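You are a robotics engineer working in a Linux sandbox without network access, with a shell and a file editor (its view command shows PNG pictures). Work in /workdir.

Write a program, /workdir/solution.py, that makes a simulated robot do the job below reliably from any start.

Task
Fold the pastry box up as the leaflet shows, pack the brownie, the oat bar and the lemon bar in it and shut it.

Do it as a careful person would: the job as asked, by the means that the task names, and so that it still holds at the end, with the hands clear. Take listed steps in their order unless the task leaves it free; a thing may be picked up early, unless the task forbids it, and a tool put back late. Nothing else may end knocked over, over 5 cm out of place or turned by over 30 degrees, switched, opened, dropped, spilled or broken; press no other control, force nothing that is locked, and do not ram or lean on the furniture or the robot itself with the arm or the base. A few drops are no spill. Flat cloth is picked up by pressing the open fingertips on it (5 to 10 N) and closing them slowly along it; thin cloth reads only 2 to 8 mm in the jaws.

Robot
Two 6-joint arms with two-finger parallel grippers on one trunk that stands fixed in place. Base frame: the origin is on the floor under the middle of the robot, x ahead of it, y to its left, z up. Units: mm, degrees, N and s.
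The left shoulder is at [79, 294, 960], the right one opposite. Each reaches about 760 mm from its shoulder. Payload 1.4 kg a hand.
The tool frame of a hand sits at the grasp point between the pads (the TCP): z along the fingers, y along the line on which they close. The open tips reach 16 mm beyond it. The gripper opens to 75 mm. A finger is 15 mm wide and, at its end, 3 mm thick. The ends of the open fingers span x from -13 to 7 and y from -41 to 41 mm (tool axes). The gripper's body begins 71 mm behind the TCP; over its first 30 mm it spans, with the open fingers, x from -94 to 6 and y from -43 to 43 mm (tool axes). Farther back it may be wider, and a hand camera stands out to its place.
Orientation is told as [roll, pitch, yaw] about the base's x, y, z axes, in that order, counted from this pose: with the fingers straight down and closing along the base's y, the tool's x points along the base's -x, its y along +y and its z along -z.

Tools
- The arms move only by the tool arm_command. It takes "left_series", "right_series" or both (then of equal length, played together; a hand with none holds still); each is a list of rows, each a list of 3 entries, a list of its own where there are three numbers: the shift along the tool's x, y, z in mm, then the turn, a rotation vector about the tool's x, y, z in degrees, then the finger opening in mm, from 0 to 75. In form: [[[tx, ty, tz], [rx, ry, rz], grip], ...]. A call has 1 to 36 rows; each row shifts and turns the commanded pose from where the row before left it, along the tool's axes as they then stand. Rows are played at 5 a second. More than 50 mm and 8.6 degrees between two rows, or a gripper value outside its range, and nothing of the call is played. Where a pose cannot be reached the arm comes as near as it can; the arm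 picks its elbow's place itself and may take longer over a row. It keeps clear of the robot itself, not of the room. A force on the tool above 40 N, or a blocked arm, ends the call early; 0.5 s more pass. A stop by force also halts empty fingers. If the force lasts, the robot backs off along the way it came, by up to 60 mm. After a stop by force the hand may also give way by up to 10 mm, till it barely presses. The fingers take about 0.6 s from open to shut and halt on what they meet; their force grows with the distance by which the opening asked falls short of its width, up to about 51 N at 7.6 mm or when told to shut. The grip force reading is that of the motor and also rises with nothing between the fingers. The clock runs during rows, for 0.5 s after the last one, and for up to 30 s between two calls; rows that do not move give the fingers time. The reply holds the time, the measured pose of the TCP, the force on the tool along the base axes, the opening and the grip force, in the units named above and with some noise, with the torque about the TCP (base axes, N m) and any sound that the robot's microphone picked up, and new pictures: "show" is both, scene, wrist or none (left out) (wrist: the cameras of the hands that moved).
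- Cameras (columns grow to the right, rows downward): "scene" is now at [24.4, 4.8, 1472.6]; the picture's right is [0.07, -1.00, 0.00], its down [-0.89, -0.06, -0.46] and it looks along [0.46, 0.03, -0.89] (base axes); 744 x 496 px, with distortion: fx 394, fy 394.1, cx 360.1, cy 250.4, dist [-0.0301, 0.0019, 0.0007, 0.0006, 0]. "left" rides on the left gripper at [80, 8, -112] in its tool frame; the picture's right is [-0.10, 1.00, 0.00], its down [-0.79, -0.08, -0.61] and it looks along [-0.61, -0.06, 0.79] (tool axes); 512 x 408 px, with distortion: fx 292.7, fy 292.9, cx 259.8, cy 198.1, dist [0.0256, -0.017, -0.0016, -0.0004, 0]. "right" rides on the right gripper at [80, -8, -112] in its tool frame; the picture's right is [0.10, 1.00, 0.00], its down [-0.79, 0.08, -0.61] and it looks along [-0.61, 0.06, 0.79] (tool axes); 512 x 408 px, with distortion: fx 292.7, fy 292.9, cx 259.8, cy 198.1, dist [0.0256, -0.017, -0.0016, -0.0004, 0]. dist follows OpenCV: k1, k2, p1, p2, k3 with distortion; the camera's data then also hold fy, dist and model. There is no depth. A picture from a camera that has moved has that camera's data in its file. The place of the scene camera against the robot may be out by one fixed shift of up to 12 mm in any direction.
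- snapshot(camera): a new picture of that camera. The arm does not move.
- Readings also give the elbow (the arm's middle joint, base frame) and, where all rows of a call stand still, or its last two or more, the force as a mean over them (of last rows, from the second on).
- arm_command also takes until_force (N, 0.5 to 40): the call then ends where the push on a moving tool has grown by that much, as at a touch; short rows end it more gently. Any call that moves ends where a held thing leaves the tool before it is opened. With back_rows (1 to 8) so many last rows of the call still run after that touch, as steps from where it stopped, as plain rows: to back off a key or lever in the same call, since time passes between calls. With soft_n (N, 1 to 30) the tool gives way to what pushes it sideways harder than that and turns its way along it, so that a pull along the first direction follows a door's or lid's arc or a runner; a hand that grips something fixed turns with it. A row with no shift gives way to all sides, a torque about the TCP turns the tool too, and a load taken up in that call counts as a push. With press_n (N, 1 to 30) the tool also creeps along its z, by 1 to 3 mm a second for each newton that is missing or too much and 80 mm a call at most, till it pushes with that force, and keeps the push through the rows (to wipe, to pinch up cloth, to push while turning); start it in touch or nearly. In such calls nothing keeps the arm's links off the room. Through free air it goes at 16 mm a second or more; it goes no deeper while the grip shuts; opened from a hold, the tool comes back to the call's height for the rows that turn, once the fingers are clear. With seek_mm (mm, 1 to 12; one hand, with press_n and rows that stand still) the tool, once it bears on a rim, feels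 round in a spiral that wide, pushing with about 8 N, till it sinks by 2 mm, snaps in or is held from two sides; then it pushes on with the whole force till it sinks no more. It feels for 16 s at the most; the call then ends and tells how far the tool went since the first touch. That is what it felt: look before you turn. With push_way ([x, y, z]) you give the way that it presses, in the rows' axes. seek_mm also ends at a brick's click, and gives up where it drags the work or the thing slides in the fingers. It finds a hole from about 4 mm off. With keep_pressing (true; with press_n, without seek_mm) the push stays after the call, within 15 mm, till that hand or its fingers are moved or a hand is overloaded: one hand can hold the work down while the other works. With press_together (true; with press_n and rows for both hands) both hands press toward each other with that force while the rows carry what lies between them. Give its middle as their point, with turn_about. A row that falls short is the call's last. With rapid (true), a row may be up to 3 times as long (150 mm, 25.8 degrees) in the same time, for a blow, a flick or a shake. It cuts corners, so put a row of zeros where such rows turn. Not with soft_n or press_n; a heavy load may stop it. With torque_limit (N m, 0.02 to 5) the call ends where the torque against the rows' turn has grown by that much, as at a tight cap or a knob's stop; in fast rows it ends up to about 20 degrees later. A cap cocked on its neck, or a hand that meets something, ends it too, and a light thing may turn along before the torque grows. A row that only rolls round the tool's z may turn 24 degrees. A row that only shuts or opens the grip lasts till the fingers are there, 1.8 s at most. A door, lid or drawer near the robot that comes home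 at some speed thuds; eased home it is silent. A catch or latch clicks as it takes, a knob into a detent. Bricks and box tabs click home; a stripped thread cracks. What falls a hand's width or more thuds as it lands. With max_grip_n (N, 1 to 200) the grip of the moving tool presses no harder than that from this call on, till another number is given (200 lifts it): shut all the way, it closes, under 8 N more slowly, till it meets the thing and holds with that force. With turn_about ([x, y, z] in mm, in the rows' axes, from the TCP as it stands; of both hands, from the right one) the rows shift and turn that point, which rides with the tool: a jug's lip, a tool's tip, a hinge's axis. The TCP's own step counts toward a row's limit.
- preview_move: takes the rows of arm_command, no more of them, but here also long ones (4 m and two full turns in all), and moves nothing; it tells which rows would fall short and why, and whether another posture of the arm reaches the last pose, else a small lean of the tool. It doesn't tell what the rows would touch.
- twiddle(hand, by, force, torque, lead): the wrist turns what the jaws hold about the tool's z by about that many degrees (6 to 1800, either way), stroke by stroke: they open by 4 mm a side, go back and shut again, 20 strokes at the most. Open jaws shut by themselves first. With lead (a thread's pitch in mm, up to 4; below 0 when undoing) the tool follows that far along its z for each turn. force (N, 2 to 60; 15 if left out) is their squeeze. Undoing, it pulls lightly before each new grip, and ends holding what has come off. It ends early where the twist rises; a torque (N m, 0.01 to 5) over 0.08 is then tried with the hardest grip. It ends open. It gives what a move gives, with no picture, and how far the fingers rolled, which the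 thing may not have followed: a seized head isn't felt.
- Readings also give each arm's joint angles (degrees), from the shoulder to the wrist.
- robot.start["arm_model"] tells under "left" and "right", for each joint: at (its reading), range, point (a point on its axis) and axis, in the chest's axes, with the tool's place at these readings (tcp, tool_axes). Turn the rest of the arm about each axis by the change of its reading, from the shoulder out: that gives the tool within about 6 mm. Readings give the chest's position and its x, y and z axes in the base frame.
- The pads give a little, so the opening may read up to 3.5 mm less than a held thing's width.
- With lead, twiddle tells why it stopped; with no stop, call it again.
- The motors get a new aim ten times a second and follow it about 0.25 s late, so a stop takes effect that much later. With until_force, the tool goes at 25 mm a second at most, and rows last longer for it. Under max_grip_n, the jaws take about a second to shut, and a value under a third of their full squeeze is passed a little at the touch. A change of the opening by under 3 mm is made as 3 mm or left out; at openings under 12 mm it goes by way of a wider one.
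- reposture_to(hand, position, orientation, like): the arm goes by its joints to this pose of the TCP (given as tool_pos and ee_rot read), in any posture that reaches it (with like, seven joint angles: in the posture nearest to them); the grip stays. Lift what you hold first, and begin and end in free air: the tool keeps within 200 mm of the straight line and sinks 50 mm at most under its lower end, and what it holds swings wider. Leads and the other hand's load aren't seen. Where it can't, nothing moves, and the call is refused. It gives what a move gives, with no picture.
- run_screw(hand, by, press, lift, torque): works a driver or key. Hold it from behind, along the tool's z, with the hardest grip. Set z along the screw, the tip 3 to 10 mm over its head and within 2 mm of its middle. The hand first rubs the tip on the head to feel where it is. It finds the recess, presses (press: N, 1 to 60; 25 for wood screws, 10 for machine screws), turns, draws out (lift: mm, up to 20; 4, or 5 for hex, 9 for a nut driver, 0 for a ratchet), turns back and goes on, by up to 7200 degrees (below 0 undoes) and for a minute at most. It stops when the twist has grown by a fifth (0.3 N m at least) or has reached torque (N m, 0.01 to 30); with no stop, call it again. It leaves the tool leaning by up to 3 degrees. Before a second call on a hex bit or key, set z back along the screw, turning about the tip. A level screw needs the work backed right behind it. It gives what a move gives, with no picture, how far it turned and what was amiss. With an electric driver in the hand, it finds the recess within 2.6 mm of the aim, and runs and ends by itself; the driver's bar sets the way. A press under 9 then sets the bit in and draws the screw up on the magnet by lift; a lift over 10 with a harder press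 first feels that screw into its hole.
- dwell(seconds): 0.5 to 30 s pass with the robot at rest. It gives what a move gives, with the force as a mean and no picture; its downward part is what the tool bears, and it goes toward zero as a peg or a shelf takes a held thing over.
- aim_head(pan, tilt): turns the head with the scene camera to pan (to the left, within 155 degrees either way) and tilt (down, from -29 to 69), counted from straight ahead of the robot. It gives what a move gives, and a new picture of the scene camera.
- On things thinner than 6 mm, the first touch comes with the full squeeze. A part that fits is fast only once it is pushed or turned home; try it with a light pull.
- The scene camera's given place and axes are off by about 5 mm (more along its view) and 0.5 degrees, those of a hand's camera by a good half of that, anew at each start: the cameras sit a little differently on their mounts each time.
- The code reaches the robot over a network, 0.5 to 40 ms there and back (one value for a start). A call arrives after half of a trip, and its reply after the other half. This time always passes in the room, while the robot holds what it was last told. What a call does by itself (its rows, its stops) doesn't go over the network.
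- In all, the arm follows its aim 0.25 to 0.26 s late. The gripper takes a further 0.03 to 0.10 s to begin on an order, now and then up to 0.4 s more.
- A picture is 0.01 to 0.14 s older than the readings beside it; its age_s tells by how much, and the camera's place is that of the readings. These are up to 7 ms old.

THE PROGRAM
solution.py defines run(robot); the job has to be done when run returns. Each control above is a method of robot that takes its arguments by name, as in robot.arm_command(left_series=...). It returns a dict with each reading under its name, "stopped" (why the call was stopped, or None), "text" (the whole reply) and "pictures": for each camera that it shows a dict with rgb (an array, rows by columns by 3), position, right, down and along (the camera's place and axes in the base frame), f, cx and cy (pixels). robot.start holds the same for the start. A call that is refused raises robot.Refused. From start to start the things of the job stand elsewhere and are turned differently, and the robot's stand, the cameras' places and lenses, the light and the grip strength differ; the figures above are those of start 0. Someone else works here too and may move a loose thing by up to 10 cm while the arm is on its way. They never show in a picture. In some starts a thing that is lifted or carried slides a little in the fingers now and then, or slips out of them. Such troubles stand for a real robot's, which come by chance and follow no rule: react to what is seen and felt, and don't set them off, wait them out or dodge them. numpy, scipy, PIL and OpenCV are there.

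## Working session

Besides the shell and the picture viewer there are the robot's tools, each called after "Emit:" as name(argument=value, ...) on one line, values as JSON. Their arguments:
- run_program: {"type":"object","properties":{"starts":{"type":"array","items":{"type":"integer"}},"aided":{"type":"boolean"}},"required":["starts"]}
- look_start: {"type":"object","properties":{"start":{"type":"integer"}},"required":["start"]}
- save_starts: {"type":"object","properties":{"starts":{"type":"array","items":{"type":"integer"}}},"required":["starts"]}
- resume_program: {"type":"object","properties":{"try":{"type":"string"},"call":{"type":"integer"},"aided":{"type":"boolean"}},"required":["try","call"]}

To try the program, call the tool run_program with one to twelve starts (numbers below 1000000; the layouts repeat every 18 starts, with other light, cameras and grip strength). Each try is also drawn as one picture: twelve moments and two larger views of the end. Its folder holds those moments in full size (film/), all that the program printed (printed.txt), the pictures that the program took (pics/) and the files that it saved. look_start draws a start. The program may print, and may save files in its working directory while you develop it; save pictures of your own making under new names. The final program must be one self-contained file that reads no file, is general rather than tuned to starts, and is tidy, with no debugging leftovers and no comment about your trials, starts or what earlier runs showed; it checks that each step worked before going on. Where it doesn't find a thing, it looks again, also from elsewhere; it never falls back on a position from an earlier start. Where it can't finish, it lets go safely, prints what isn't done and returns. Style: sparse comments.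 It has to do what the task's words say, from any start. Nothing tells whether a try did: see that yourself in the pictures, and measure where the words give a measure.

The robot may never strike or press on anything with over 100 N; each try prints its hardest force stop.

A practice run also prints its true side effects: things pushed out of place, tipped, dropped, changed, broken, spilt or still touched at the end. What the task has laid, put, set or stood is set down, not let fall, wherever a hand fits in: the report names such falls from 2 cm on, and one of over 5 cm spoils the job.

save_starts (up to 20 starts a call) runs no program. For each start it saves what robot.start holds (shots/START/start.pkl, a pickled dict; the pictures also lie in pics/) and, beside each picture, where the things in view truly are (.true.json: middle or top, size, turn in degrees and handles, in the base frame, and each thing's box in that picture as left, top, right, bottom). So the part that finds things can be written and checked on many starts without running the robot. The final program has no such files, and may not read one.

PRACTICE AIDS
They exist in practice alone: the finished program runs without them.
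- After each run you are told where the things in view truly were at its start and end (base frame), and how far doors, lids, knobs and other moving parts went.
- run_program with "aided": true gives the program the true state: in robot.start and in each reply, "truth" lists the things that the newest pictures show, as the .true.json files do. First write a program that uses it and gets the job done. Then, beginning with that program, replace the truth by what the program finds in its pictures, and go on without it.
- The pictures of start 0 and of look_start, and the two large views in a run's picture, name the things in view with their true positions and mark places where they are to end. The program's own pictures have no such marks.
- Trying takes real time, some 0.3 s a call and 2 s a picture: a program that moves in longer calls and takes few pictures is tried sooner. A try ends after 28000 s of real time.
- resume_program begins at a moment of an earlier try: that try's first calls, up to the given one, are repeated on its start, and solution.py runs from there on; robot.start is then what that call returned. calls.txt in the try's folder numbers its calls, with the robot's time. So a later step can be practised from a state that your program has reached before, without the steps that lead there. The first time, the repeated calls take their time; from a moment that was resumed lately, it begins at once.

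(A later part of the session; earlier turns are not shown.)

```bash
cd /workdir && cat src/c_box.py src/f_rig.py
```

```text
# ---------------------------------------------------------------- the box
# The box frame stands on the table under the base's middle, with y toward the lid.

def mirrored(half):
    return half + [(-x, y) for x, y in half[::-1]]


class Panel:
    """A panel in its own frame: x along its crease, y out over it, z = 0 in the middle of the card."""

    def __init__(self, parent, at, facing, outline):
        self.parent = parent
        self.seat = move(*at, 0 if parent else CARD / 2) @ turn(Z, facing)
        outline = np.array(outline, np.float32)
        if cv2.contourArea(outline, oriented=True) < 0:
            outline = outline[::-1].copy()
        self.outline = np.c_[outline, np.zeros(len(outline))]
        self.low, self.high = self.outline.min(0) - Z * CARD / 2, self.outline.max(0) + Z * CARD / 2
        self.reach = self.high[1]
        hull = cv2.convexHull(outline)[:, 0].astype(float)
        self.normals = unit(np.roll(hull, -1, 0) - hull)[:, ::-1] * (1, -1)
        self.limits = (hull * self.normals).sum(1)

    def holds(self, P):
        return (P[..., :2] @ self.normals.T <= self.limits).all(-1)


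def all_panels():
    panels = {
        'base': Panel(None, (0, 0), 0, mirrored([(91.3, -96.7), (91.3, 96.7)])),
        'front': Panel('base', (0, -96.7), 180, mirrored([(92.8, 0), (92.8, 55.3)])),
        'top': Panel('front', (0, 55.3), 0, mirrored([(88.5, 0), (88.5, 6.5)])),
        'inner': Panel('top', (0, 6.5), 0, mirrored([(88.5, 0), (85.7, 53.5), (70, 53.5), (68, 56.5), (36, 56.5), (34, 53.5)])),
        'back': Panel('base', (0, 96.7), 0, mirrored([(91.5, 0), (91.5, 55.2)])),
        'lid': Panel('back', (0, 55.2), 0, mirrored([(86.8, 0), (86.8, 182.1)])),
        'flap': Panel('lid', (0, 182.1), 0, mirrored([(82.8, 0), (71.2, 47.6)]))}
    for name, s in (('near', -1), ('far', 1)):
        panels[name + ' side'] = Panel('base', (s * 91.3, 0), -90 * s, mirrored([(93.5, 0), (93.5, 55.3)]))
        for ear, t, end in (('front', s, 59.9), ('back', -s, 58.2)):
            corners = [(3.2, 0), (53.3, 0), (53.3, 38.5), (44, end), (3.2, end)]
            panels[f'{name} {ear} ear'] = Panel(name + ' side', (t * 93.5, 0), -90 * t, [(-t * x, y) for x, y in corners])
        corners = [(3.1, 0), (8.4, 11.8), (18.3, 24), (35.5, 36.2), (57.6, 47.4), (158.1, 47.4), (176.5, 0)]
        panels[name + ' wing'] = Panel('lid', (s * 86.8, 0), -90 * s, [(-s * x, y) for x, y in corners])
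    return panels


PANELS = all_panels()
NAMES = list(PANELS)


def tipped(tilt):
    """The tray tipped over its front edge."""
    return move(0, -98.2, 0) @ turn(X, tilt) @ move(0, 98.2, 0)


def unfold(angles):
    """Each panel's pose in the box frame."""
    poses = {None: tipped(angles.get('tilt', 0))}
    for name, panel in PANELS.items():
        poses[name] = poses[panel.parent] @ panel.seat @ turn(X, angles.get(name, 0))
    del poses[None]
    return poses


SIDES = ('far side', 'near side')
EARS = ('far front ear', 'near front ear', 'far back ear', 'near back ear')
FRONT_PANELS = ('front', 'top', 'inner', *EARS[:2])
WALLS = FRONT_PANELS + SIDES + EARS[2:]
WINGS = ('near wing', 'far wing')
LID_PANELS = ('back', 'lid', 'flap', *WINGS)


def locked(angles):
    return angles.get('top', 0) == 90


def shut(angles):
    return angles.get('back', 0) > 80 and angles.get('lid', 0) > 84


def hinge(angles, name):
    return unfold({**angles, name: 0})[name]


def with_children(names):
    family = set(names)
    for name, panel in PANELS.items():
        if panel.parent in family:
            family.add(name)
    return family


class Marks:
    """Points on panels, each with the direction across the edge or line that it lies on."""

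    def __init__(self, segments, spacing=4):
        rows = []
        for name, a, b in segments:
            way = unit(np.subtract(b, a, dtype=float))
            for t in np.arange(2.5, math.dist(a, b) - 2.4, spacing):
                rows.append((NAMES.index(name), *(a + t * way), 0, 1, way[1], -way[0], 0, 0, 0, 0, 1, 0))
        rows = np.array(rows)
        self.panel, self.local = rows[:, 0].astype(int), rows[:, 1:].reshape(-1, 3, 4)

    def placed(self, angles, pick=slice(None)):
        """The points, their directions and their panels' normals, in the box frame."""
        poses = np.array(list(unfold(angles).values()))
        return np.einsum('nij,nkj->kni', poses[self.panel[pick], :3], self.local[pick])


EDGES = Marks([(name, a[:2], b[:2]) for name, p in PANELS.items() for a, b in zip(p.outline, np.roll(p.outline, -1, 0))])


def blank_lines():
    """Slots, slits and creases, each in the frame of the panel that has to lie flat for it to show as a dark line."""
    flat = unfold({})
    for end, s in (('near', -1), ('far', 1)):
        for name, x0, y0, x1, y1 in (
                ('base', 36, -90, 70, -90), ('front', 0, -96.8, 88, -96.8), ('back', 0, 96.7, 88, 96.7), ('lid', 0, 151.9, 84, 151.9),
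                ('flap', 0, 334, 80, 334), (end + ' side', 91.3, -85, 91.3, 85), (end + ' wing', 86.8, 165, 86.8, 325),
                (end + ' front ear', 93.6, -97, 93.6, -149), (end + ' front ear', 98, -93.5, 143, -93.5),
                (end + ' back ear', 93.2, 97, 93.2, 147), (end + ' back ear', 98, 93.4, 143, 93.4)):
            yield name, *apply(inv(flat[name]), [(s * x0, y0, 0), (s * x1, y1, 0)])[:, :2]


LINES = Marks(blank_lines())


def lying(angles):
    return set(NAMES) - with_children(name for name, angle in angles.items() if abs(angle) > 3)


def surface(angles, spacing=25):
    """Points all over the card, in the box frame."""
    points = [EDGES.placed(angles, slice(None, None, spacing // 4))[0]]
    for name, T in unfold(angles).items():
        panel = PANELS[name]
        grid = lattice(*(np.arange(a + 2, b, 1.6 * spacing) for a, b in zip(panel.low[:2], panel.high)))
        points.append(apply(T, np.vstack([panel.outline, grid[panel.holds(grid)]])))
    return np.vstack(points)


def card_distance(eye, rays, angles):
    """How far along each ray from eye (box frame) it first meets the card."""
    first = np.full(len(rays), np.inf)
    for name, T in unfold(angles).items():
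        start, way = apply(inv(T), eye), rays @ T[:3, :3]
        for face in (CARD / 2, -CARD / 2):
            t = (face - start[2]) / np.where(abs(way[:, 2]) < 1e-9, 1e-9, way[:, 2])
            hit = (t > 0) & PANELS[name].holds(start + t[:, None] * way)
            first = np.where(hit, np.minimum(first, t), first)
    return first


def bare(angles, spots):
    """Those of the spots that lie on flat card with nothing over them."""
    eye, raised = vec(0, 50, 1e5), {name: angle for name, angle in angles.items() if abs(angle) > 3}
    return spots[abs(card_distance(eye, unit(spots - eye), raised) - norm(spots - eye)) < 0.5]


CAKES = {'brownie': vec(55, 55, 24), 'oat bar': vec(85, 45, 22), 'lemon bar': vec(70, 45, 21)}


# ---------------------------------------------------------------- the room

class Block:
    def __init__(self, T, low, high):
        self.T, self.into, self.low, self.high = T, inv(T), np.array(low, float), np.array(high, float)

    def distance(self, P):
        """Signed distance of points from the block."""
        beyond = abs(apply(self.into, P) - (self.high + self.low) / 2) - (self.high - self.low) / 2
        x, y, z = np.moveaxis(beyond, -1, 0)
        deepest = np.maximum(np.maximum(x, y), z)
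        return np.where(deepest < 0, deepest, np.sqrt(np.maximum(x, 0) ** 2 + np.maximum(y, 0) ** 2 + np.maximum(z, 0) ** 2))

    def hides(self, eye, P, rim=0):
        start = apply(self.into, eye)
        way = apply(self.into, P) - start + 1e-9
        a, b = (self.low - rim - start) / way, (self.high + rim - start) / way
        return np.minimum(a, b).max(-1).clip(0) < np.maximum(a, b).min(-1).clip(None, 1)


CHEST = Block(np.eye(4), (-100, -382, 797), (169, 382, 862))
NECK = Block(np.eye(4), (-70, -60, 860), (65, 60, 1600))
SHOULDERS = {side: Block(frame(shoulder_of(side)), (-48, -48, -100), (48, 48, 90)) for side in SIDE}
TABLE_SIZE = vec(1100, 700)
LEAFLET_SIZE, LEAFLET_LEAN = vec(420, 316), 33


def furniture(table):
    """What stands round the table, whose frame has x along its near edge to the right and y away from that edge."""
    half = TABLE_SIZE[0] / 2
    return [Block(table, (half, -2000, -700), (half + 500, 2000, 1500)),
            Block(table, (-half - 900, -2000, -700), (-half - 20, 2000, 330)),
            Block(table, (-half, 470, -100), (half, 1000, 150))]


def leaflet_block(foot):
    return Block(foot @ turn(X, 90 - LEAFLET_LEAN), (-LEAFLET_SIZE[0] / 2, 0, -150), (LEAFLET_SIZE[0] / 2, LEAFLET_SIZE[1], 0))


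def cake_block(name, T):
    return Block(T, CAKES[name] * (-0.5, -0.5, 0), CAKES[name] * (0.5, 0.5, 1))
# ---------------------------------------------------------------- moving the robot

class Stopped(Failed):
    pass


class Slipped(Failed):
    pass


def read_pose(reading, side):
    R = Rotation.from_euler('xyz', reading[side + '_ee_rot'], degrees=True).as_matrix()
    return frame(reading[side + '_tool_pos'], R) @ DOWN


class Hand:
    """Keeps an arm's aim and translates between true and read poses."""
    # Unknowns: joint offsets, joint give under weight, the arm's base, the camera's mount.
    USUAL = np.array([0] * 6 + [0.03, 0.12, 0.32, 0.05] + [0, 0, 0, 0.15, -0.5] + [0] * 6, float)
    SPREAD = np.array([1, 1, 1, 2.5, 2.5, 2.5] + [0.05, 0.12, 0.12, 0.15] + [14, 12, 5, 0.4, 0.5] + [3, 3, 5, 0.3, 0.3, 0.3])

    def __init__(self, side, reading):
        self.side = side
        self.command = read_pose(reading, side)
        self.lens = inv(self.command) @ View(reading['pictures'][side]).told
        self.grip = float(np.clip(reading[side + '_opening'], 0, 75))
        self.shots, self.tips = [], []
        self.adopt(np.zeros(len(self.SPREAD)))

    def adopt(self, errors):
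        self.errors = errors
        x = errors + self.USUAL
        root = frame(shoulder_of(self.side))
        self.offset, self.flex = x[:6], np.r_[0, x[6:10], 0]
        self.base = root @ nudge(np.r_[x[10:15], 0]) @ inv(root)
        self.mount = self.lens @ nudge(x[15:])

    def bend(self, q):
        return self.offset + self.flex * gravity_levers(self.side, q)

    def joints(self, T):
        return joints_for(self.side, inv(self.base) @ T)

    def pose(self, q):
        return self.base @ skeleton(self.side, q)[0]

    def true(self, read):
        q = joints_for(self.side, read)
        return self.pose(q + self.bend(q))

    def as_read(self, T):
        q = self.joints(T)
        if (q[..., 2] < FORE_BEND + 3).any():
            raise Failed(f'the {self.side} hand cannot reach that far')
        return skeleton(self.side, q - self.bend(q - self.bend(q)))[0]

    def leaning(self, T, force, point):
        """The aim at which the soft joints hold the tool at T while its point presses with that force."""
        def place(q):
            return origin(self.pose(q) @ frame(point))

        q = self.joints(T)
        torque = vec(*(((place(q + d) - place(q)) * force).sum(-1) for d in np.eye(6) * 0.01)) / math.radians(10)
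        self.as_read(T)
        return self.pose(q + JOINT_GIVE * torque)

    def spheres(self, T, opening):
        return apply(self.base, arm_spheres(self.side, self.joints(T), opening))

    @property
    def aim(self):
        return self.true(self.command)


class Rig:
    def __init__(self, robot):
        self.robot, self.reading = robot, robot.start
        self.hands = {side: Hand(side, robot.start) for side in SIDE}
        self.head_shift, self.head_error = np.eye(4), np.eye(4)
        self.heard = ''

    def pose(self, side):
        return self.hands[side].true(read_pose(self.reading, side))

    def opening(self, side):
        return self.reading[side + '_opening']

    def squeeze(self, side):
        return self.reading[side + '_gripper_force']

    def spheres(self, side):
        return self.hands[side].spheres(self.pose(side), self.opening(side))

    def play(self, paths, grips=None, carrying=False, **options):
        """Plays true poses, one a row; a grip is one number or one a row. Short lists stay at their last entry."""
        paths = {side: join(path) for side, path in paths.items()}
        grips = {side: np.atleast_1d((grips or {}).get(side, hand.grip)).clip(0, 75) for side, hand in self.hands.items()}
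        count = max(len(a) for a in (*paths.values(), *grips.values()))

        def filled(a):
            return a[np.arange(count).clip(0, len(a) - 1)]

        aims = {side: filled(paths.get(side, join(hand.aim))) for side, hand in self.hands.items()}
        grips = {side: filled(grips[side]) for side in SIDE}
        if arm_gap(*(self.hands[side].spheres(aims[side], grips[side]) for side in SIDE)).min() < -3:
            raise Failed('the arms would meet')
        commands = {side: self.hands[side].as_read(aims[side]) for side in SIDE}
        sides, done = list(paths), 0
        for _ in range(count + 3):
            done = self.play_some(sides, commands, grips, done, options)
            why = self.reading['stopped']
            if why:
                self.forget_aims(paths)
                if 'left the tool' not in why:
                    raise Stopped(why)
                if carrying:
                    raise Slipped(why)
                sides, done = list(SIDE), min(done, count - 1)
            if done >= count:
                return

    def play_some(self, sides, commands, grips, first, options):
        """Sends one call's worth of rows from first on, and tells with which row to go on."""
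        series, source = {side: [] for side in sides}, []
        last = {side: self.hands[side].command for side in sides}
        for i in range(first, len(commands[sides[0]])):
            parts = max(steps_between(last[side], commands[side][i], 49, 8.5) for side in sides)
            if source and len(source) + parts > 36:
                break
            for side in sides:
                way = blend(last[side], commands[side][i], np.arange(parts + 1) / parts)
                series[side] += [[list(d[:3]), list(d[3:]), float(grips[side][i])] for d in twist(inv(way[:-1]) @ way[1:])]
                last[side] = commands[side][i]
            source += [i] * parts
        self.reading = self.robot.arm_command(**{side + '_series': series[side] for side in sides}, **options)
        self.heard += self.reading.get('heard') or ''
        row = re.search(r'row (\d+)', self.reading['stopped'] or '')
        i = source[min(int(row[1]), len(source)) - 1] if row else source[-1]
        for side in sides:
            self.hands[side].command, self.hands[side].grip = commands[side][i], float(grips[side][i])
        return i + 1

    def forget_aims(self, moved):
        """A stop sets both aims to where the hands are; those that were moving get theirs anew."""
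        for side, hand in self.hands.items():
            hand.command = read_pose(self.reading, side)
        for side in moved:
            with contextlib.suppress(Failed):
                self.reposture(side)

    def reposture(self, side):
        command = self.hands[side].command
        orientation = Rotation.from_matrix((command @ DOWN)[:3, :3]).as_euler('xyz', degrees=True)
        try:
            self.reading = self.robot.reposture_to(hand=side, position=list(origin(command)), orientation=list(orientation),
                                                   like=self.reading[side + '_joint angles'])
            why = self.reading['stopped']
        except self.robot.Refused as refusal:
            why = refusal
        if why:
            self.forget_aims(())
            raise Failed(f'the {side} hand is held back: {why}')

    def go(self, side, path, grip=None, force=None, point=TIP, **options):
        """Moves one hand; force is what its point is to press with."""
        path = path if force is None else self.hands[side].leaning(path, force, point)
        self.play({side: path}, None if grip is None else {side: grip}, **options)

    def set_grip(self, side, opening, rows=3, **options):
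        self.go(side, self.hands[side].aim, [opening] * rows, **options)

    def wait(self, seconds):
        self.reading = self.robot.dwell(seconds=seconds)
        self.heard += self.reading.get('heard') or ''

    def settle(self, side):
        """In free air: brings a hand that was held back onto its aim."""
        distance, angle = apart(self.hands[side].command, read_pose(self.reading, side))
        if distance > 6 or angle > 2:
            self.reposture(side)

    def view(self, camera):
        view = View(self.reading['pictures'][camera])
        view.arms = [self.spheres(side) for side in SIDE]
        if camera == 'scene':
            view.T = self.head_shift @ view.told @ self.head_error
        else:
            view.read, view.slop = read_pose(self.reading, camera), 2.5
            view.T = self.pose(camera) @ self.hands[camera].mount
        return view

    def look(self, camera):
        self.reading = {**self.reading, 'pictures': self.robot.snapshot(camera=camera)['pictures']}
        return self.view(camera)

    def turn_head(self, pan, tilt):
        self.reading = self.robot.aim_head(pan=pan, tilt=tilt)
        return self.view('scene')


# ---------------------------------------------------------------- keeping clear
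# A margin is zero where something gets too tight; it counts about one for each millimetre to spare.

ROOMY = 25
ARMS_APART = 35


class Mover(Rig):
    """Knows where things stand and moves the hands round them."""
    setbacks = 0

    def __init__(self, robot):
        super().__init__(robot)
        self.table, self.blocks, self.cakes, self.box, self.angles = np.eye(4), [], {}, None, {}
        self.packed, self.load = {}, None
        self.busy = {}  # hands at work, each with the way that it has to go back along before it lets go, if any

    def whim(self, shape):
        """Random costs, so that what has just failed is tried another way."""
        return np.random.default_rng(self.setbacks).uniform(0, 4 * min(self.setbacks, 3), shape)

    def all_cakes(self):
        return {**self.cakes, **{name: self.box @ T for name, T in self.packed.items()}}

    def room_gap(self, P, radii):
        return np.min([(block.distance(P) - radii).min(-1) for block in self.blocks] + [np.full(P.shape[:-2], 999)], 0)

    def inland(self, P):
        return apply(inv(self.table), P)[..., 1]

    def cake_gap(self, P, radii, but=None):
        cakes = self.all_cakes() if but else self.cakes
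        gaps = [(cake_block(name, T).distance(P) - radii).min(-1) for name, T in cakes.items() if name != but]
        return np.min(gaps + [np.full(P.shape[:-2], 999)], 0)

    def margin(self, side, T, opening=0, box=None, angles=None, touch=(), other=None, tips=False):
        """How much room an arm has. Its fingers may meet the panels or the cake in touch, its very tips all panels."""
        hand = self.hands[side]
        q = hand.joints(T)
        read = q - hand.bend(q)
        panels = {} if box is None else {name: box @ pose for name, pose in unfold(angles).items()
                                         if (apply(pose, PANELS[name].outline)[..., 2] > 8).any() or (origin(box)[..., 2] > TABLE + 5).any()}
        shape = np.broadcast_shapes(q.shape[:-1], np.shape(opening), *(p.shape[:-2] for p in panels.values()),
                                    () if other is None else other.shape[:-2])
        margin = np.broadcast_to(3 * (slack(read) - 2), shape).copy()
        ok = margin > -20
        margin[~ok] -= 60

        def each(a, axes):
            return np.broadcast_to(a, shape + np.shape(a)[np.ndim(a) - axes:])[ok]

        if not ok.any():
            return margin
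        S = apply(hand.base, arm_spheres(side, each(q, 1), each(opening, 0)))
        believed = arm_spheres(side, each(read, 1), each(opening, 0))
        cake = next((name for name in touch if name in CAKES), None)
        first = 0 if tips else TIPS
        gaps = [margin[ok], self.room_gap(S, RADII) - (0 if cake and not tips else 8), 2 * self.cake_gap(S, RADII, cake) - 4,
                3 * (S[:, FINGERS:, 2] - RADII[FINGERS:] - TABLE - CARD).min(1)]
        if tips:
            gaps.append(1.5 * (S[:, :FINGERS, 2] - RADII[:FINGERS] - TABLE - CARD).min(1))
        elif not cake:
            gaps.append(np.where(S[:, :2, 2] < TABLE + 9, self.inland(S[:, :2]) - 6, 999).min(1))
        for block, P, spare in ((CHEST, S, 3), (CHEST, believed, 11), (NECK, believed, 15), (SHOULDERS[side], believed, 15)):
            gaps.append(2 * ((block.distance(P[:, :-3]) - RADII[:-3]).min(1) - spare))
        for name, pose in panels.items():
            start = FINGERS if name in touch else first
            block = Block(each(pose, 2), PANELS[name].low, PANELS[name].high)
            gaps.append(3 * (block.distance(S[:, start:-4]) - RADII[start:-4]).min(1))
        if other is not None:
            gaps.append(arm_gap(S, each(other, 2)) - ARMS_APART)
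        margin[ok] = np.min(gaps, 0)
        return margin

    def free_margin(self, side, T, opening):
        margin = self.margin(side, T, opening, self.box, self.angles, self.load[1:2] if self.load else (), self.spheres(OTHER[side]), True)
        return np.minimum(margin, self.load_margin(T)) if self.load else margin

    def find_way(self, start, goal, margin, travel, spread, bias=0):
        """A path of numbers from start to goal that keeps its margin, with the margin at each point.

        travel tells how many millimetres a step in the numbers comes to.
        """
        ends = margin(np.array([start, goal]))
        length = travel(goal - start)

        def ways(x, count):
            t = np.linspace(0, 1, count)[:, None]
            bumps = np.stack([np.interp(t, (0, 0.25, 0.75, 1), k) for k in ((0, 1, 0, 0), (0, 0, 1, 0))])
            return start + t * (goal - start) + (x.reshape(len(x), 2, 1, -1) * bumps).sum(1)

        def lack(way):
            gone = np.cumsum(travel(np.diff(way, axis=1, prepend=way[:, :1])), 1)
            left = gone[:, -1:] - gone
            wanted = np.minimum(ROOMY, np.minimum(ends[0] - 2 + 0.3 * gone, ends[1] - 2 + 0.3 * left))
            return np.maximum(wanted - margin(way), 0), gone[:, -1]

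        def score(x):
            short, gone = lack(ways(x, count))
            return -short.max(1) - short.mean(1) - (gone - length) / 100

        best, dense = np.zeros(2 * len(start)), int(length / 8) + 30
        for count, wide in ((int(length / 30) + 12, 0.6), (int(length / 15) + 20, 1.5), (dense, 1)):
            if lack(ways(best[None], dense))[0].max() < (3 if wide < 1 else 12):
                break
            centre = np.tile(bias * np.ones(len(start)), 2) if wide != 1 else best
            best, _ = search(score, centre, np.tile(spread, 2) * wide, 100, 14, enough=-3)
        way = ways(best[None], dense)[0]
        margins = margin(way)
        if margins.min() < min(0, ends.min() - 6):
            raise Failed('found no free way')
        return way, margins

    def paced(self, way, margins, travel, fastest=45):
        """Picks rows from a dense path: short ones where it is tight."""
        tight = np.min([np.pad(margins, 3, 'edge')[i:i + len(margins)] for i in range(7)], 0)
        clock = np.cumsum(travel(np.diff(way, axis=0, prepend=way[:1])) / np.clip(1.4 * tight, 10, fastest) + 1e-6)
        ticks = np.linspace(0, clock[-1], math.ceil(clock[-1]) + 1)[1:]
        return np.array([np.interp(ticks, clock, column) for column in way.T]).T

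    def fly(self, side, T, opening=None):
        """Takes a free hand to T."""
        hand = self.hands[side]
        opening = hand.grip if opening is None else opening
        if opening < hand.grip - 3.5:
            self.narrow(side, opening)

        def travel(dq):
            return norm(dq * (8, 6, 7, 5, 4.5, 5))

        way, margins = self.find_way(hand.joints(hand.aim), hand.joints(T), lambda q: self.free_margin(side, hand.pose(q), hand.grip),
                                     travel, vec(14, 14, 16, 22, 14, 20), vec(0, -4, -5, 9, 0, 0))
        path = join(hand.pose(self.paced(way, margins, travel)), T, T)
        self.go(side, path, [hand.grip] * (len(path) - 2) + [opening], carrying=bool(self.load))
        self.settle(side)

    def narrow(self, side, opening):
        """Closes empty jaws, once they are clear of what they held."""
        hand, wide = self.hands[side], self.hands[side].grip
        for attempt in range(3):
            margins = self.free_margin(side, hand.aim, np.linspace(wide, opening, 12))
            if attempt or margins.min() < min(20, margins[0] - 3):
                self.withdraw(side, 25)
            self.set_grip(side, opening, max_grip_n=200)
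            if self.opening(side) < opening + (3 if opening else 1.2):
                return
            self.set_grip(side, wide)
        raise Failed(f'something is caught in the {side} hand')

    def within_reach(self, side, way):
        """A path as far as the hand can follow it."""
        q = self.hands[side].joints(way)
        return way[:max(np.cumprod(slack(q - self.hands[side].bend(q)) > 0.5).sum(), 1)]

    def withdraw(self, side, distance):
        """Draws a hand back along its fingers."""
        self.go(side, self.within_reach(side, back_off(self.hands[side].aim, np.linspace(0, distance, int(distance / 12) + 2))))
        self.busy.pop(side, None)

    def stand_aside(self, side, points=None, avoid=None, card=None):
        """Parks a free hand where it hides none of the points, away from the arm's spheres in avoid and the points in card."""
        hand = self.hands[side]
        bearing, radius, height, pitch = combinations(np.arange(-80, 71, 10), (150, 210, 280), (190, 250, 330), (0, 25)).T
        tips = shoulder_of(side) * (1, 1, 0) + vec(radius * cosd(bearing), radius * sind(bearing), TABLE + height)
        T = join(hand.aim, tip_at(tips, bearing, pitch))
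        S = hand.spheres(T, 30)
        cost = 3 * np.maximum(ROOMY + 5 - self.free_margin(side, T, 30), 0) + norm(S - S[0]).mean(1) / 40
        cost[0] -= 8
        if avoid is not None:
            cost += 2 * np.maximum(ARMS_APART + 45 - arm_gap(S[:, None], avoid.reshape(-1, len(RADII), 3)).min(1), 0)
        if card is not None:
            cost += 2 * np.maximum(40 - (norm(S[:, :, None] - card[::3]).min(-1) - RADII).min(-1), 0)
        if points is not None:
            cost += [100 * hidden_by(centres, origin(self.eye), points).mean() for centres in S]
        if cost.argmin():
            self.fly(side, T[cost.argmin()], 0)
```

```bash
cd /workdir && cat src/i_plan.py src/l_run.py
```

```text
# ---------------------------------------------------------------- choosing how and where to work

def jaws(inner, lean, opening, flip, skew=0):
    """In a crease's frame: a hand across it with the inner fingertip at inner, leaning in over the base."""
    return frame(inner) @ turn(X, lean) @ move(0, opening / 2, 0) @ attitude(90 + 90 * flip) @ turn(Y, skew) @ frame(-TIP)


def inner_tip(opening, flip):
    return TIP + vec(0, flip * (opening / 2 + 1.5), 0)


def by_faces(x, y, way, flip, skew=0):
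    """In a panel's frame: a hand that holds it by its faces, the fingers pointing that way."""
    return move(x, y, 0) @ turn(Z, way) @ turn(Y, 90) @ turn(Z, 90 * flip) @ turn(Y, skew) @ frame(-TIP)


def ramp(force, rows, more=0):
    return np.minimum(np.arange(1, rows + more + 1) / rows, 1)[:, None] * force


FRONT = turn(Z, 180)
SLANTS = np.array([(0, 0), (0, 50), (0, -50), (15, 0), (15, 45), (15, -45), (30, 0), (42, 0)], float)


def finger_on(side, P, slant):
    """Shut fingers with their toe on P; slant holds their pitch and how far the hand is swung off the arm's line."""
    return tip_at(P, heading(side, P) + slant[..., 1], slant[..., 0], point=TOE)


class Step:
    """Something that one hand does to the box, while a helper may hold it.

    Each option has a cost and a few telling poses in the box frame; shape gives the box's angles at these.
    Doing it gives the angles that have to be looked at afterwards; guesses are other ways in which it may have come out.
    """
    helper, bearing, guesses = None, vec(0, 0, 0), ()

    def sketch(self, options, cost, poses, openings, shape, touch):
        self.options, self.cost, self.poses, self.openings = options, np.ravel(cost), poses, np.array(openings, float)
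        self.shape, self.touch = shape, touch

    def review(self, angles):
        """Whether the angles that were seen afterwards will do; marks what was in the way as not yet folded."""
        return True

    def swept(self):
        """Points that the raised card passes through."""
        size = self.poses.shape[:2]
        P = np.vstack([surface({name: np.broadcast_to(angle, size)[i, k] for name, angle in self.shape.items()}, 36)
                       for i in (0, -1) for k in range(size[1])])
        return np.unique(P[P[:, 2] > 15].round(), axis=0)


class Finger:
    """A helper that holds the box down with a fingertip on one of the spots."""
    opening, touch = 0, ()

    def __init__(self, angles, x, y):
        self.shape, self.spots = dict(angles), bare(angles, lattice(x, y, CARD))
        self.cost = (norm(self.spots - self.spots[0])[:, None] / 40 + SLANTS[:, 0] / 15).ravel()

    def poses(self, side, boxes):
        return back_off(finger_on(side, apply(boxes, self.spots)[:, :, None], SLANTS).reshape(len(boxes), -1, 1, 4, 4), (25, 0))

    def take(self, job, side, option):
        job.press(side, self.poses(side, job.box[None])[0, option, 1], 18)
        job.follow()

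    def leave(self, job, side):
        job.go(side, up(vec(2, 8)) @ job.pose(side))
        job.withdraw(side, 22)


class WallGrip:
    """A helper that holds the locked tray by its front wall."""
    opening, touch = 16, ('front', 'top', 'inner', 'near front ear', 'far front ear')
    options = combinations((0, 35, -35), (1, -1), (0, 15, -15, 30, -30))
    cost = abs(options[:, 0]) / 15 + abs(options[:, 2]) / 6

    def __init__(self, shape):
        along, flip, skew = self.options.T
        self.shape, self.grips = shape, FRONT @ jaws(vec(along, 88.7, 28), 0, 9.5, flip, skew)

    def poses(self, side, boxes):
        return boxes[:, None, None] @ tipped(self.shape.get('tilt', 0)) @ self.grips[:, None]

    def take(self, job, side, option):
        T = job.box @ self.grips[option]
        job.approach(side, T, 30, 45)
        job.go(side, T, [0] * 4, max_grip_n=200)
        job.busy[side] = join(T)
        job.note('wall', job.opening(side))
        if not 6 < job.opening(side) < 13:
            raise Failed('missed the front wall')

    def leave(self, job, side):
        job.set_grip(side, 26)
        job.withdraw(side, 45)
        job.angles = {**job.angles, 'grips': job.angles['grips'] + 1}


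class Planner(Carrier):
    """Picks hands, options and the box's place for the steps, and moves the box there."""
    doing = None

    def rate(self, step, boxes, breadth=1):
        """For each place of the box: the margin of the best choice, its cost, hand and option, and the helper's option."""
        each, choices, places = np.arange(len(boxes)), [], boxes[:, None, None]
        P = apply(boxes, step.swept)
        room = np.min([CHEST.distance(P).min(-1) - 4, self.room_gap(P, 0) - 8, self.inland(apply(boxes, step.bearing)) - 15], 0)
        for side, costs in zip(SIDE, step.cost + self.whim((2, len(step.cost)))):
            margins = self.margin(side, places @ step.poses, step.openings, places, step.shape, step.touch).min(-1)
            margins = np.minimum(margins, room.clip(None, ROOMY)[:, None])
            for option in np.argsort(costs - margins - 50 * (margins > 0))[:, :breadth if step.helper else 1].T:
                margin, cost, hold = margins[each, option], costs[option], np.zeros(len(boxes), int)
                live = margin > 0
                if step.helper and live.any():
                    busy = self.hands[side].spheres(boxes[live, None] @ step.poses[option[live]], step.openings)
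                    gap, hold[live] = self.rate_helper(OTHER[side], step.helper, boxes[live], busy)
                    margin[live], cost[live] = np.minimum(margin[live], gap), cost[live] + step.helper.cost[hold[live]]
                choices.append((margin, cost, np.full(len(boxes), side), option, hold))
        best = np.argmax([margin - cost + 50 * (margin > 0) for margin, cost, *_ in choices], 0)
        return [np.array(column)[best, each] for column in zip(*choices)]

    def rate_helper(self, side, helper, boxes, busy):
        """For each box, the margin of the helper's best option while the other arm takes up the busy spheres, and that option."""
        T = helper.poses(side, boxes)
        margin = self.margin(side, T, helper.opening, boxes[:, None, None], helper.shape, helper.touch).min(-1)
        i, j = np.nonzero(margin > 0)
        S = self.hands[side].spheres(T[i, j], helper.opening)
        for k in range(busy.shape[1]):
            margin[i, j] = np.minimum(margin[i, j], arm_gap(S[:, min(k, S.shape[1] - 1)], busy[i, k]) - ARMS_APART)
        best = (np.minimum(margin, ROOMY) - helper.cost - self.whim(len(helper.cost)) + 50 * (margin > 0)).argmax(1)
        return margin[np.arange(len(boxes)), best], best

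    def can(self, step, least=1):
        return self.rate(step, self.box[None], 3)[0][0] > least

    def box_margin(self, boxes):
        """How well the box keeps on the table and clear of the other things."""
        P = apply(boxes, surface(self.angles))
        inland = self.inland(apply(boxes, vec(0, (0, 80), 0))).min(-1)
        return np.min([self.room_gap(P, 0) - 8, self.cake_gap(P, 0) - 10, CHEST.distance(P).min(-1) - 12, inland - 35], 0)

    @contextlib.contextmanager
    def without_cakes(self):
        cakes, self.cakes = self.cakes, {}
        try:
            yield cakes
        finally:
            self.cakes = cakes

    def best_place(self, steps, shun):
        """The place for the box that suits the first step and as many of the next as may be, far from the cakes to shun."""
        rng = np.random.default_rng(1 + self.setbacks)
        boxes = join(self.box, on_table(*rng.uniform((230, -200, -25), (560, 260, 85), (6000, 3)).T))
        with self.without_cakes() as cakes:
            least = np.minimum(self.box_margin(boxes) + 8, ROOMY)
            P = apply(boxes, surface(self.angles, 60))
            liking = rng.uniform(0, 4, len(boxes)) + 6 * (np.arange(len(boxes)) == 0)
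            liking -= sum(3 * (cake_block(name, T).distance(P).min(-1) < 30) for name, T in cakes.items())
            liking += sum(norm(origin(boxes) - origin(cakes[name])) / 5 for name in shun) - 99 * bool(shun) * (np.arange(len(boxes)) == 0)
            passed = 0
            for step in steps:
                order = np.argsort(-least - liking)[:(least > (8 if passed else 2)).sum()]
                margins = np.zeros(0)
                while len(margins) < len(order) and (margins > 15).sum() < (40 if step.helper else 300):
                    margins = np.r_[margins, self.rate(step, boxes[order[len(margins):len(margins) + 60]])[0]]
                if not (margins > (8 if passed else 3)).any():
                    break
                order, passed = order[:len(margins)], passed + 1
                boxes, least, liking = boxes[order], np.minimum(least[order], margins), liking[order]
        self.note('place', passed, len(steps), least.max(), (least > 8).sum(), boxes[(least + liking).argmax()])
        if not passed:
            raise Failed(f'found no place to fold the {steps[0].name}')
        return boxes[(least + liking).argmax()]

    def box_way(self, goal):
        """Poses for the box on its way to the goal, 5 mm apart."""
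        def travel(d):
            return norm(d * (1, 1, 4))

        start = vec(*origin(self.box)[:2], yaw_of(self.box))
        end = vec(*origin(goal)[:2], start[2] + wrap(yaw_of(goal) - start[2]))
        way, margins = self.find_way(start, end, lambda x: self.box_margin(on_table(*np.moveaxis(x, -1, 0))), travel, vec(30, 30, 10))
        return join(self.box, on_table(*self.paced(way, margins, travel, 5).T))

    def elbow_room(self, step, box):
        """Points that the arms come low over when they do a step with the box there."""
        with self.without_cakes():
            _, _, (side,), (option,), (hold,) = self.rate(step, box[None], 3)
        S = self.hands[side].spheres(box @ step.poses[option], step.openings)
        if step.helper:
            S = np.vstack([S, self.hands[OTHER[side]].spheres(step.helper.poses(OTHER[side], box[None])[0, hold], step.helper.opening)])
        rims = S[..., None, :] + RADII[:, None, None] * vec((1, -1, 0, 0), (0, 0, 1, -1), 0)
        return footprint(rims[S[..., 2] - RADII < TABLE + 40])

    def clear_way(self, goal, reserved, cramped):
        """Parks the cakes that lie on the box's way and, if it is cramped, at the reserved points."""
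        def in_way(name):
            block = cake_block(name, self.cakes[name])
            gaps = block.distance(way * (1, 1, 0) + TABLE * Z).min(-1)
            return gaps[0] < 18 or gaps.min() < min(14, gaps[-1] - 3) or cramped and block.distance(reserved).min(initial=99) < 15

        with self.without_cakes():
            way = apply(self.box_way(goal)[::-4], surface(self.angles, 36))
        for _ in range(8):
            name = next(filter(in_way, self.nearest_first()), None)
            if name is None:
                return
            if not self.park(name, np.vstack([reserved, footprint(way)])):
                raise Failed(f'cannot reach the {name}')

    def slide(self, goal):
        """Drags the blank toward the goal with a fingertip of each hand, as far as they reach."""
        boxes = self.box_way(goal)[:45]
        flat = bare(self.angles, lattice((-125, -60, 0, 60, 125), (-190, -125, -60, 0, 60, 125, 190, 250, 310), CARD))
        while len(boxes) > 1:
            rows = np.linspace(0, len(boxes) - 1, 6)
            keys, lagging = boxes[rows.astype(int)], boxes[(0.7 * rows).astype(int)]  # the fingertips slip a little
            picks = []
            for side in SIDE:
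                T = finger_on(side, np.swapaxes(apply(keys, flat), 0, 1)[:, None], SLANTS[:, None])
                margin = np.min([self.margin(side, T, 0, at, self.angles) for at in (keys, lagging)] + [self.inland(apply(T, TOE)) - 10], 0)
                margin = margin.min(-1).clip(None, 15) - SLANTS[:, 0] / 12
                spot = np.flatnonzero(margin.max(1) > 2)
                slant = margin[spot].argmax(1)
                picks.append((flat[spot], SLANTS[slant], margin[spot, slant], self.hands[side].spheres(T[spot, slant], 0)))
            (a, _, room_a, arm_a), (b, _, room_b, arm_b) = picks
            if len(a) and len(b):
                room = np.minimum(np.minimum(room_a[:, None], room_b), arm_gap(arm_a[:, None], arm_b).min(-1) - ARMS_APART)
                score = room + np.minimum(norm(a[:, None] - b), 300) / 20 - 100 * (room < 2) + self.whim(room.shape)
                if score.max() > 0:
                    break
            boxes = boxes[:len(boxes) * 2 // 3]
        else:
            raise Failed('found no hold to slide the box by')
        paths = {}
        for side, (spots, slants, _, _), i in zip(SIDE, picks, np.unravel_index(score.argmax(), score.shape)):
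            paths[side] = finger_on(side, apply(boxes, spots[i]), slants[i])
        self.note('slide', len(boxes), boxes[-1], room.flat[score.argmax()])
        for side in SIDE:
            self.stand_aside(side, avoid=self.hands[OTHER[side]].spheres(paths[OTHER[side]][:1], 0))
        for side in SIDE:
            self.press(side, paths[side][0], 13)
        self.make_sure('right')
        self.box = boxes[-1]
        self.rub(paths)
        for side in SIDE:
            self.withdraw(side, 30)
        self.observe({name: 4 for name in SIDES if self.angles.get(name, 0) > 60})

    def rub(self, paths):
        """Takes pressing fingertips along their paths, pushing on as hard as it takes for them to keep up."""
        ways = {side: unit(np.gradient(apply(path, TOE), axis=0) + 1e-9) for side, path in paths.items()}
        push, last = dict.fromkeys(SIDE, 6.0), len(paths['left']) - 1
        for rows in np.array_split(np.arange(last + 1), last // 6 + 1) + [[last] * 3] * 4:
            for side in SIDE:
                borne = self.reading[side + '_ft_force'][2]
                paths[side] = up(0.15 * (borne - np.clip(borne, 11, 19))) @ paths[side]
            self.play({side: self.hands[side].leaning(paths[side][rows], push[side] * ways[side][rows] - 13 * Z, TOE) for side in SIDE})
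            lags = {side: (apply(paths[side][rows[-1]], TOE) - apply(self.pose(side), TOE)) @ ways[side][rows[-1]] for side in SIDE}
            push = {side: np.clip(push[side] + 0.22 * lags[side], 0, 14) for side in SIDE}
            if rows[-1] == last and max(lags.values()) < 2.5:
                break
        self.note('rubbed', push, lags)
        self.play({side: join(self.hands[side].leaning(path[-1], -4 * Z, TOE), up(vec(0, 6)) @ path[-1]) for side, path in paths.items()})

    def drag(self, goal):
        """Drags the locked tray toward the goal by its front wall, as far as one hand reaches."""
        boxes, grip, best = self.box_way(goal), WallGrip(self.angles), []
        for side in SIDE:
            margin = self.margin(side, grip.poses(side, boxes)[:, :, 0], 16, boxes[:, None], self.angles, grip.touch)
            least = np.minimum.accumulate(margin)
            count = (least > 3).sum(0)
            score = 5 * count + np.minimum(least[count - 1, np.arange(len(count))], 15) - grip.cost
            best.append((score.max(), side, score.argmax(), count[score.argmax()]))
        _, side, option, count = max(best)
        if count < 2:
            raise Failed('found no hold to drag the box by')
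        path = boxes[:count] @ grip.grips[option]
        self.note('drag', side, count, len(boxes), boxes[count - 1])
        self.stand_aside(OTHER[side], avoid=self.hands[side].spheres(path[::4], 16))
        grip.take(self, side, option)
        self.box, self.busy[side] = boxes[count - 1], None
        self.go(side, join(path, path[-1]))
        grip.leave(self, side)
        self.observe()

    def approach(self, side, T, opening, distance=30, check=True):
        """Flies a hand to a place behind T, makes sure that the box is still there, and goes in along the fingers."""
        self.fly(side, back_off(T, distance), opening)
        if check:
            self.make_sure(side)
        self.busy[side] = None
        self.go(side, back_off(T, [d for d in (70, 55, 42, 30, 20, 13, 8, 4, 1.5, 0) if d < distance]))

    def press(self, side, T, force):
        self.approach(side, T, 0, 25, check=False)
        self.go(side, T, force=ramp(-force * Z, 5, 1), point=TOE)
        if apply(self.pose(side), TOE)[2] > apply(T, TOE)[2] + 7:
            raise Failed('the fingertip met something on its way down')

    def place_for(self, steps, shun=()):
        """Moves the box until the first step can be done, and as many of the next as may be."""
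        goal = self.best_place(steps, shun)
        for _ in range(5):
            distance, angle = apart(self.box, goal)
            there = distance < 20 and angle < 6
            if there and self.calibrated_at is not None and max(apart(self.box, self.calibrated_at) * vec(1, 3)) > 80:
                self.calibrated_at = None
                with contextlib.suppress(Failed):
                    self.calibrate(5, 0)
            if there and self.can(steps[0]):
                return
            with self.without_cakes():
                cramped = there and self.can(steps[0])
            goal = self.box if cramped else goal
            self.clear_way(goal, self.elbow_room(steps[0], goal), cramped)
            if not cramped:
                (self.drag if locked(self.angles) else self.slide)(goal)
        raise Failed('could not move the box into reach')

    def perform(self, step):
        (margin,), _, (side,), (option,), (hold,) = self.rate(step, self.box[None], 3)
        self.note(type(step).__name__, step.name, side, step.options[option], margin)
        other, self.doing = OTHER[side], step
        if step.helper:
            self.stand_aside(side, avoid=self.hands[other].spheres(step.helper.poses(other, self.box[None])[0, hold], 0))
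            step.helper.take(self, other, hold)
        else:
            self.stand_aside(other, avoid=self.hands[side].spheres(self.box @ step.poses[option], step.openings))
        loose = step.do(self, side, *step.options[option])
        views = [self.look(side)]
        if other in self.busy:
            step.helper.leave(self, other)
        self.observe(loose, views, step.guesses)
        self.doing = None
        if not step.review(self.angles):
            raise Failed(f'the {step.name} did not stay')
# ---------------------------------------------------------------- the job

class Job(Planner):
    placed = False

    def advance(self):
        """Does the next thing; tells whether there was any."""
        steps = remaining(self.angles)
        if not steps:
            return False
        if self.missing():
            self.seek_cakes()
        if any(self.park(name) for name in self.nearest_first() if self.far_off(name)):
            return True
        least, self.placed = 1 if self.placed else 4, False
        step = next((s for s in (remaining(self.angles, shift)[0] for shift in range(4)) if self.can(s, least)), None)
        if step is None:
            self.place_for(steps)
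            self.placed = True
        elif not isinstance(step, Close) or not self.cakes:
            self.perform(step)
        elif not any(self.pack(name) for name in self.nearest_first()):
            self.place_for(steps, list(self.cakes))
        return True

    def unload(self):
        """Puts a cake that is still in the hand back, or else down where it is."""
        side, name, grip = self.load
        self.wait(1)
        if self.holds_cake():
            with contextlib.suppress(Failed):
                return self.set_down(self.cakes[name])
        if self.holds_cake():
            height = origin(self.pose(side) @ inv(grip))[2] - TABLE
            with contextlib.suppress(Failed):
                self.go(side, up(-np.linspace(0, height, 20)) @ self.pose(side), until_force=8)
        self.load, self.cakes[name] = None, self.pose(side) @ inv(grip)
        self.lose(name)

    def let_go(self):
        """Sets down what the hands hold and draws them out, the working hand before its helper."""
        if self.load:
            self.unload()
        for side, way in reversed(list(self.busy.items())):
            with contextlib.suppress(Failed):
                if way is None:
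                    self.go(side, self.pose(side))
                else:
                    i = np.argmin(sum(apart(way, self.pose(side))))
                    self.go(side, join(line(self.hands[side].aim, way[i], 6, 3), way[i // 2:i + 1][::-1]))
            with contextlib.suppress(Failed):
                self.set_grip(side, max(self.opening(side) + 16, 36) if self.opening(side) > 0.8 else 0, 4, max_grip_n=200)
                self.withdraw(side, 55)
        self.busy = {}
        self.angles = {**self.angles, 'tilt': 0}

    def recover(self):
        self.let_go()
        step, fixed = self.doing, WALLS if locked(self.angles) else ()
        if step:
            self.observe({name: 12 for name in step.touch if name not in fixed}, guesses=step.guesses)
            step.review(self.angles)
        else:
            self.observe()
        self.doing = None

    def work(self):
        self.survey()
        troubles, upset = 0, False
        for _ in range(90):
            try:
                if upset:
                    self.recover()
                upset = False
                if not self.advance():
                    return
                self.setbacks = 0
            except Failed as trouble:
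                self.note('TROUBLE', trouble)
                troubles, self.setbacks, upset = troubles + 1, self.setbacks + 1, True
                if troubles > 12:
                    raise
        raise Failed('it takes too many attempts')


def run(robot):
    job = Job(robot)
    try:
        job.work()
    except (Failed, robot.Refused) as trouble:
        with contextlib.suppress(robot.Refused):
            job.let_go()
        undone = [step.name for step in remaining(job.angles)] + [name for name in CAKES if name not in job.packed]
        print(f'Gave up, as {trouble}. Not folded or packed:', ', '.join(undone))
```

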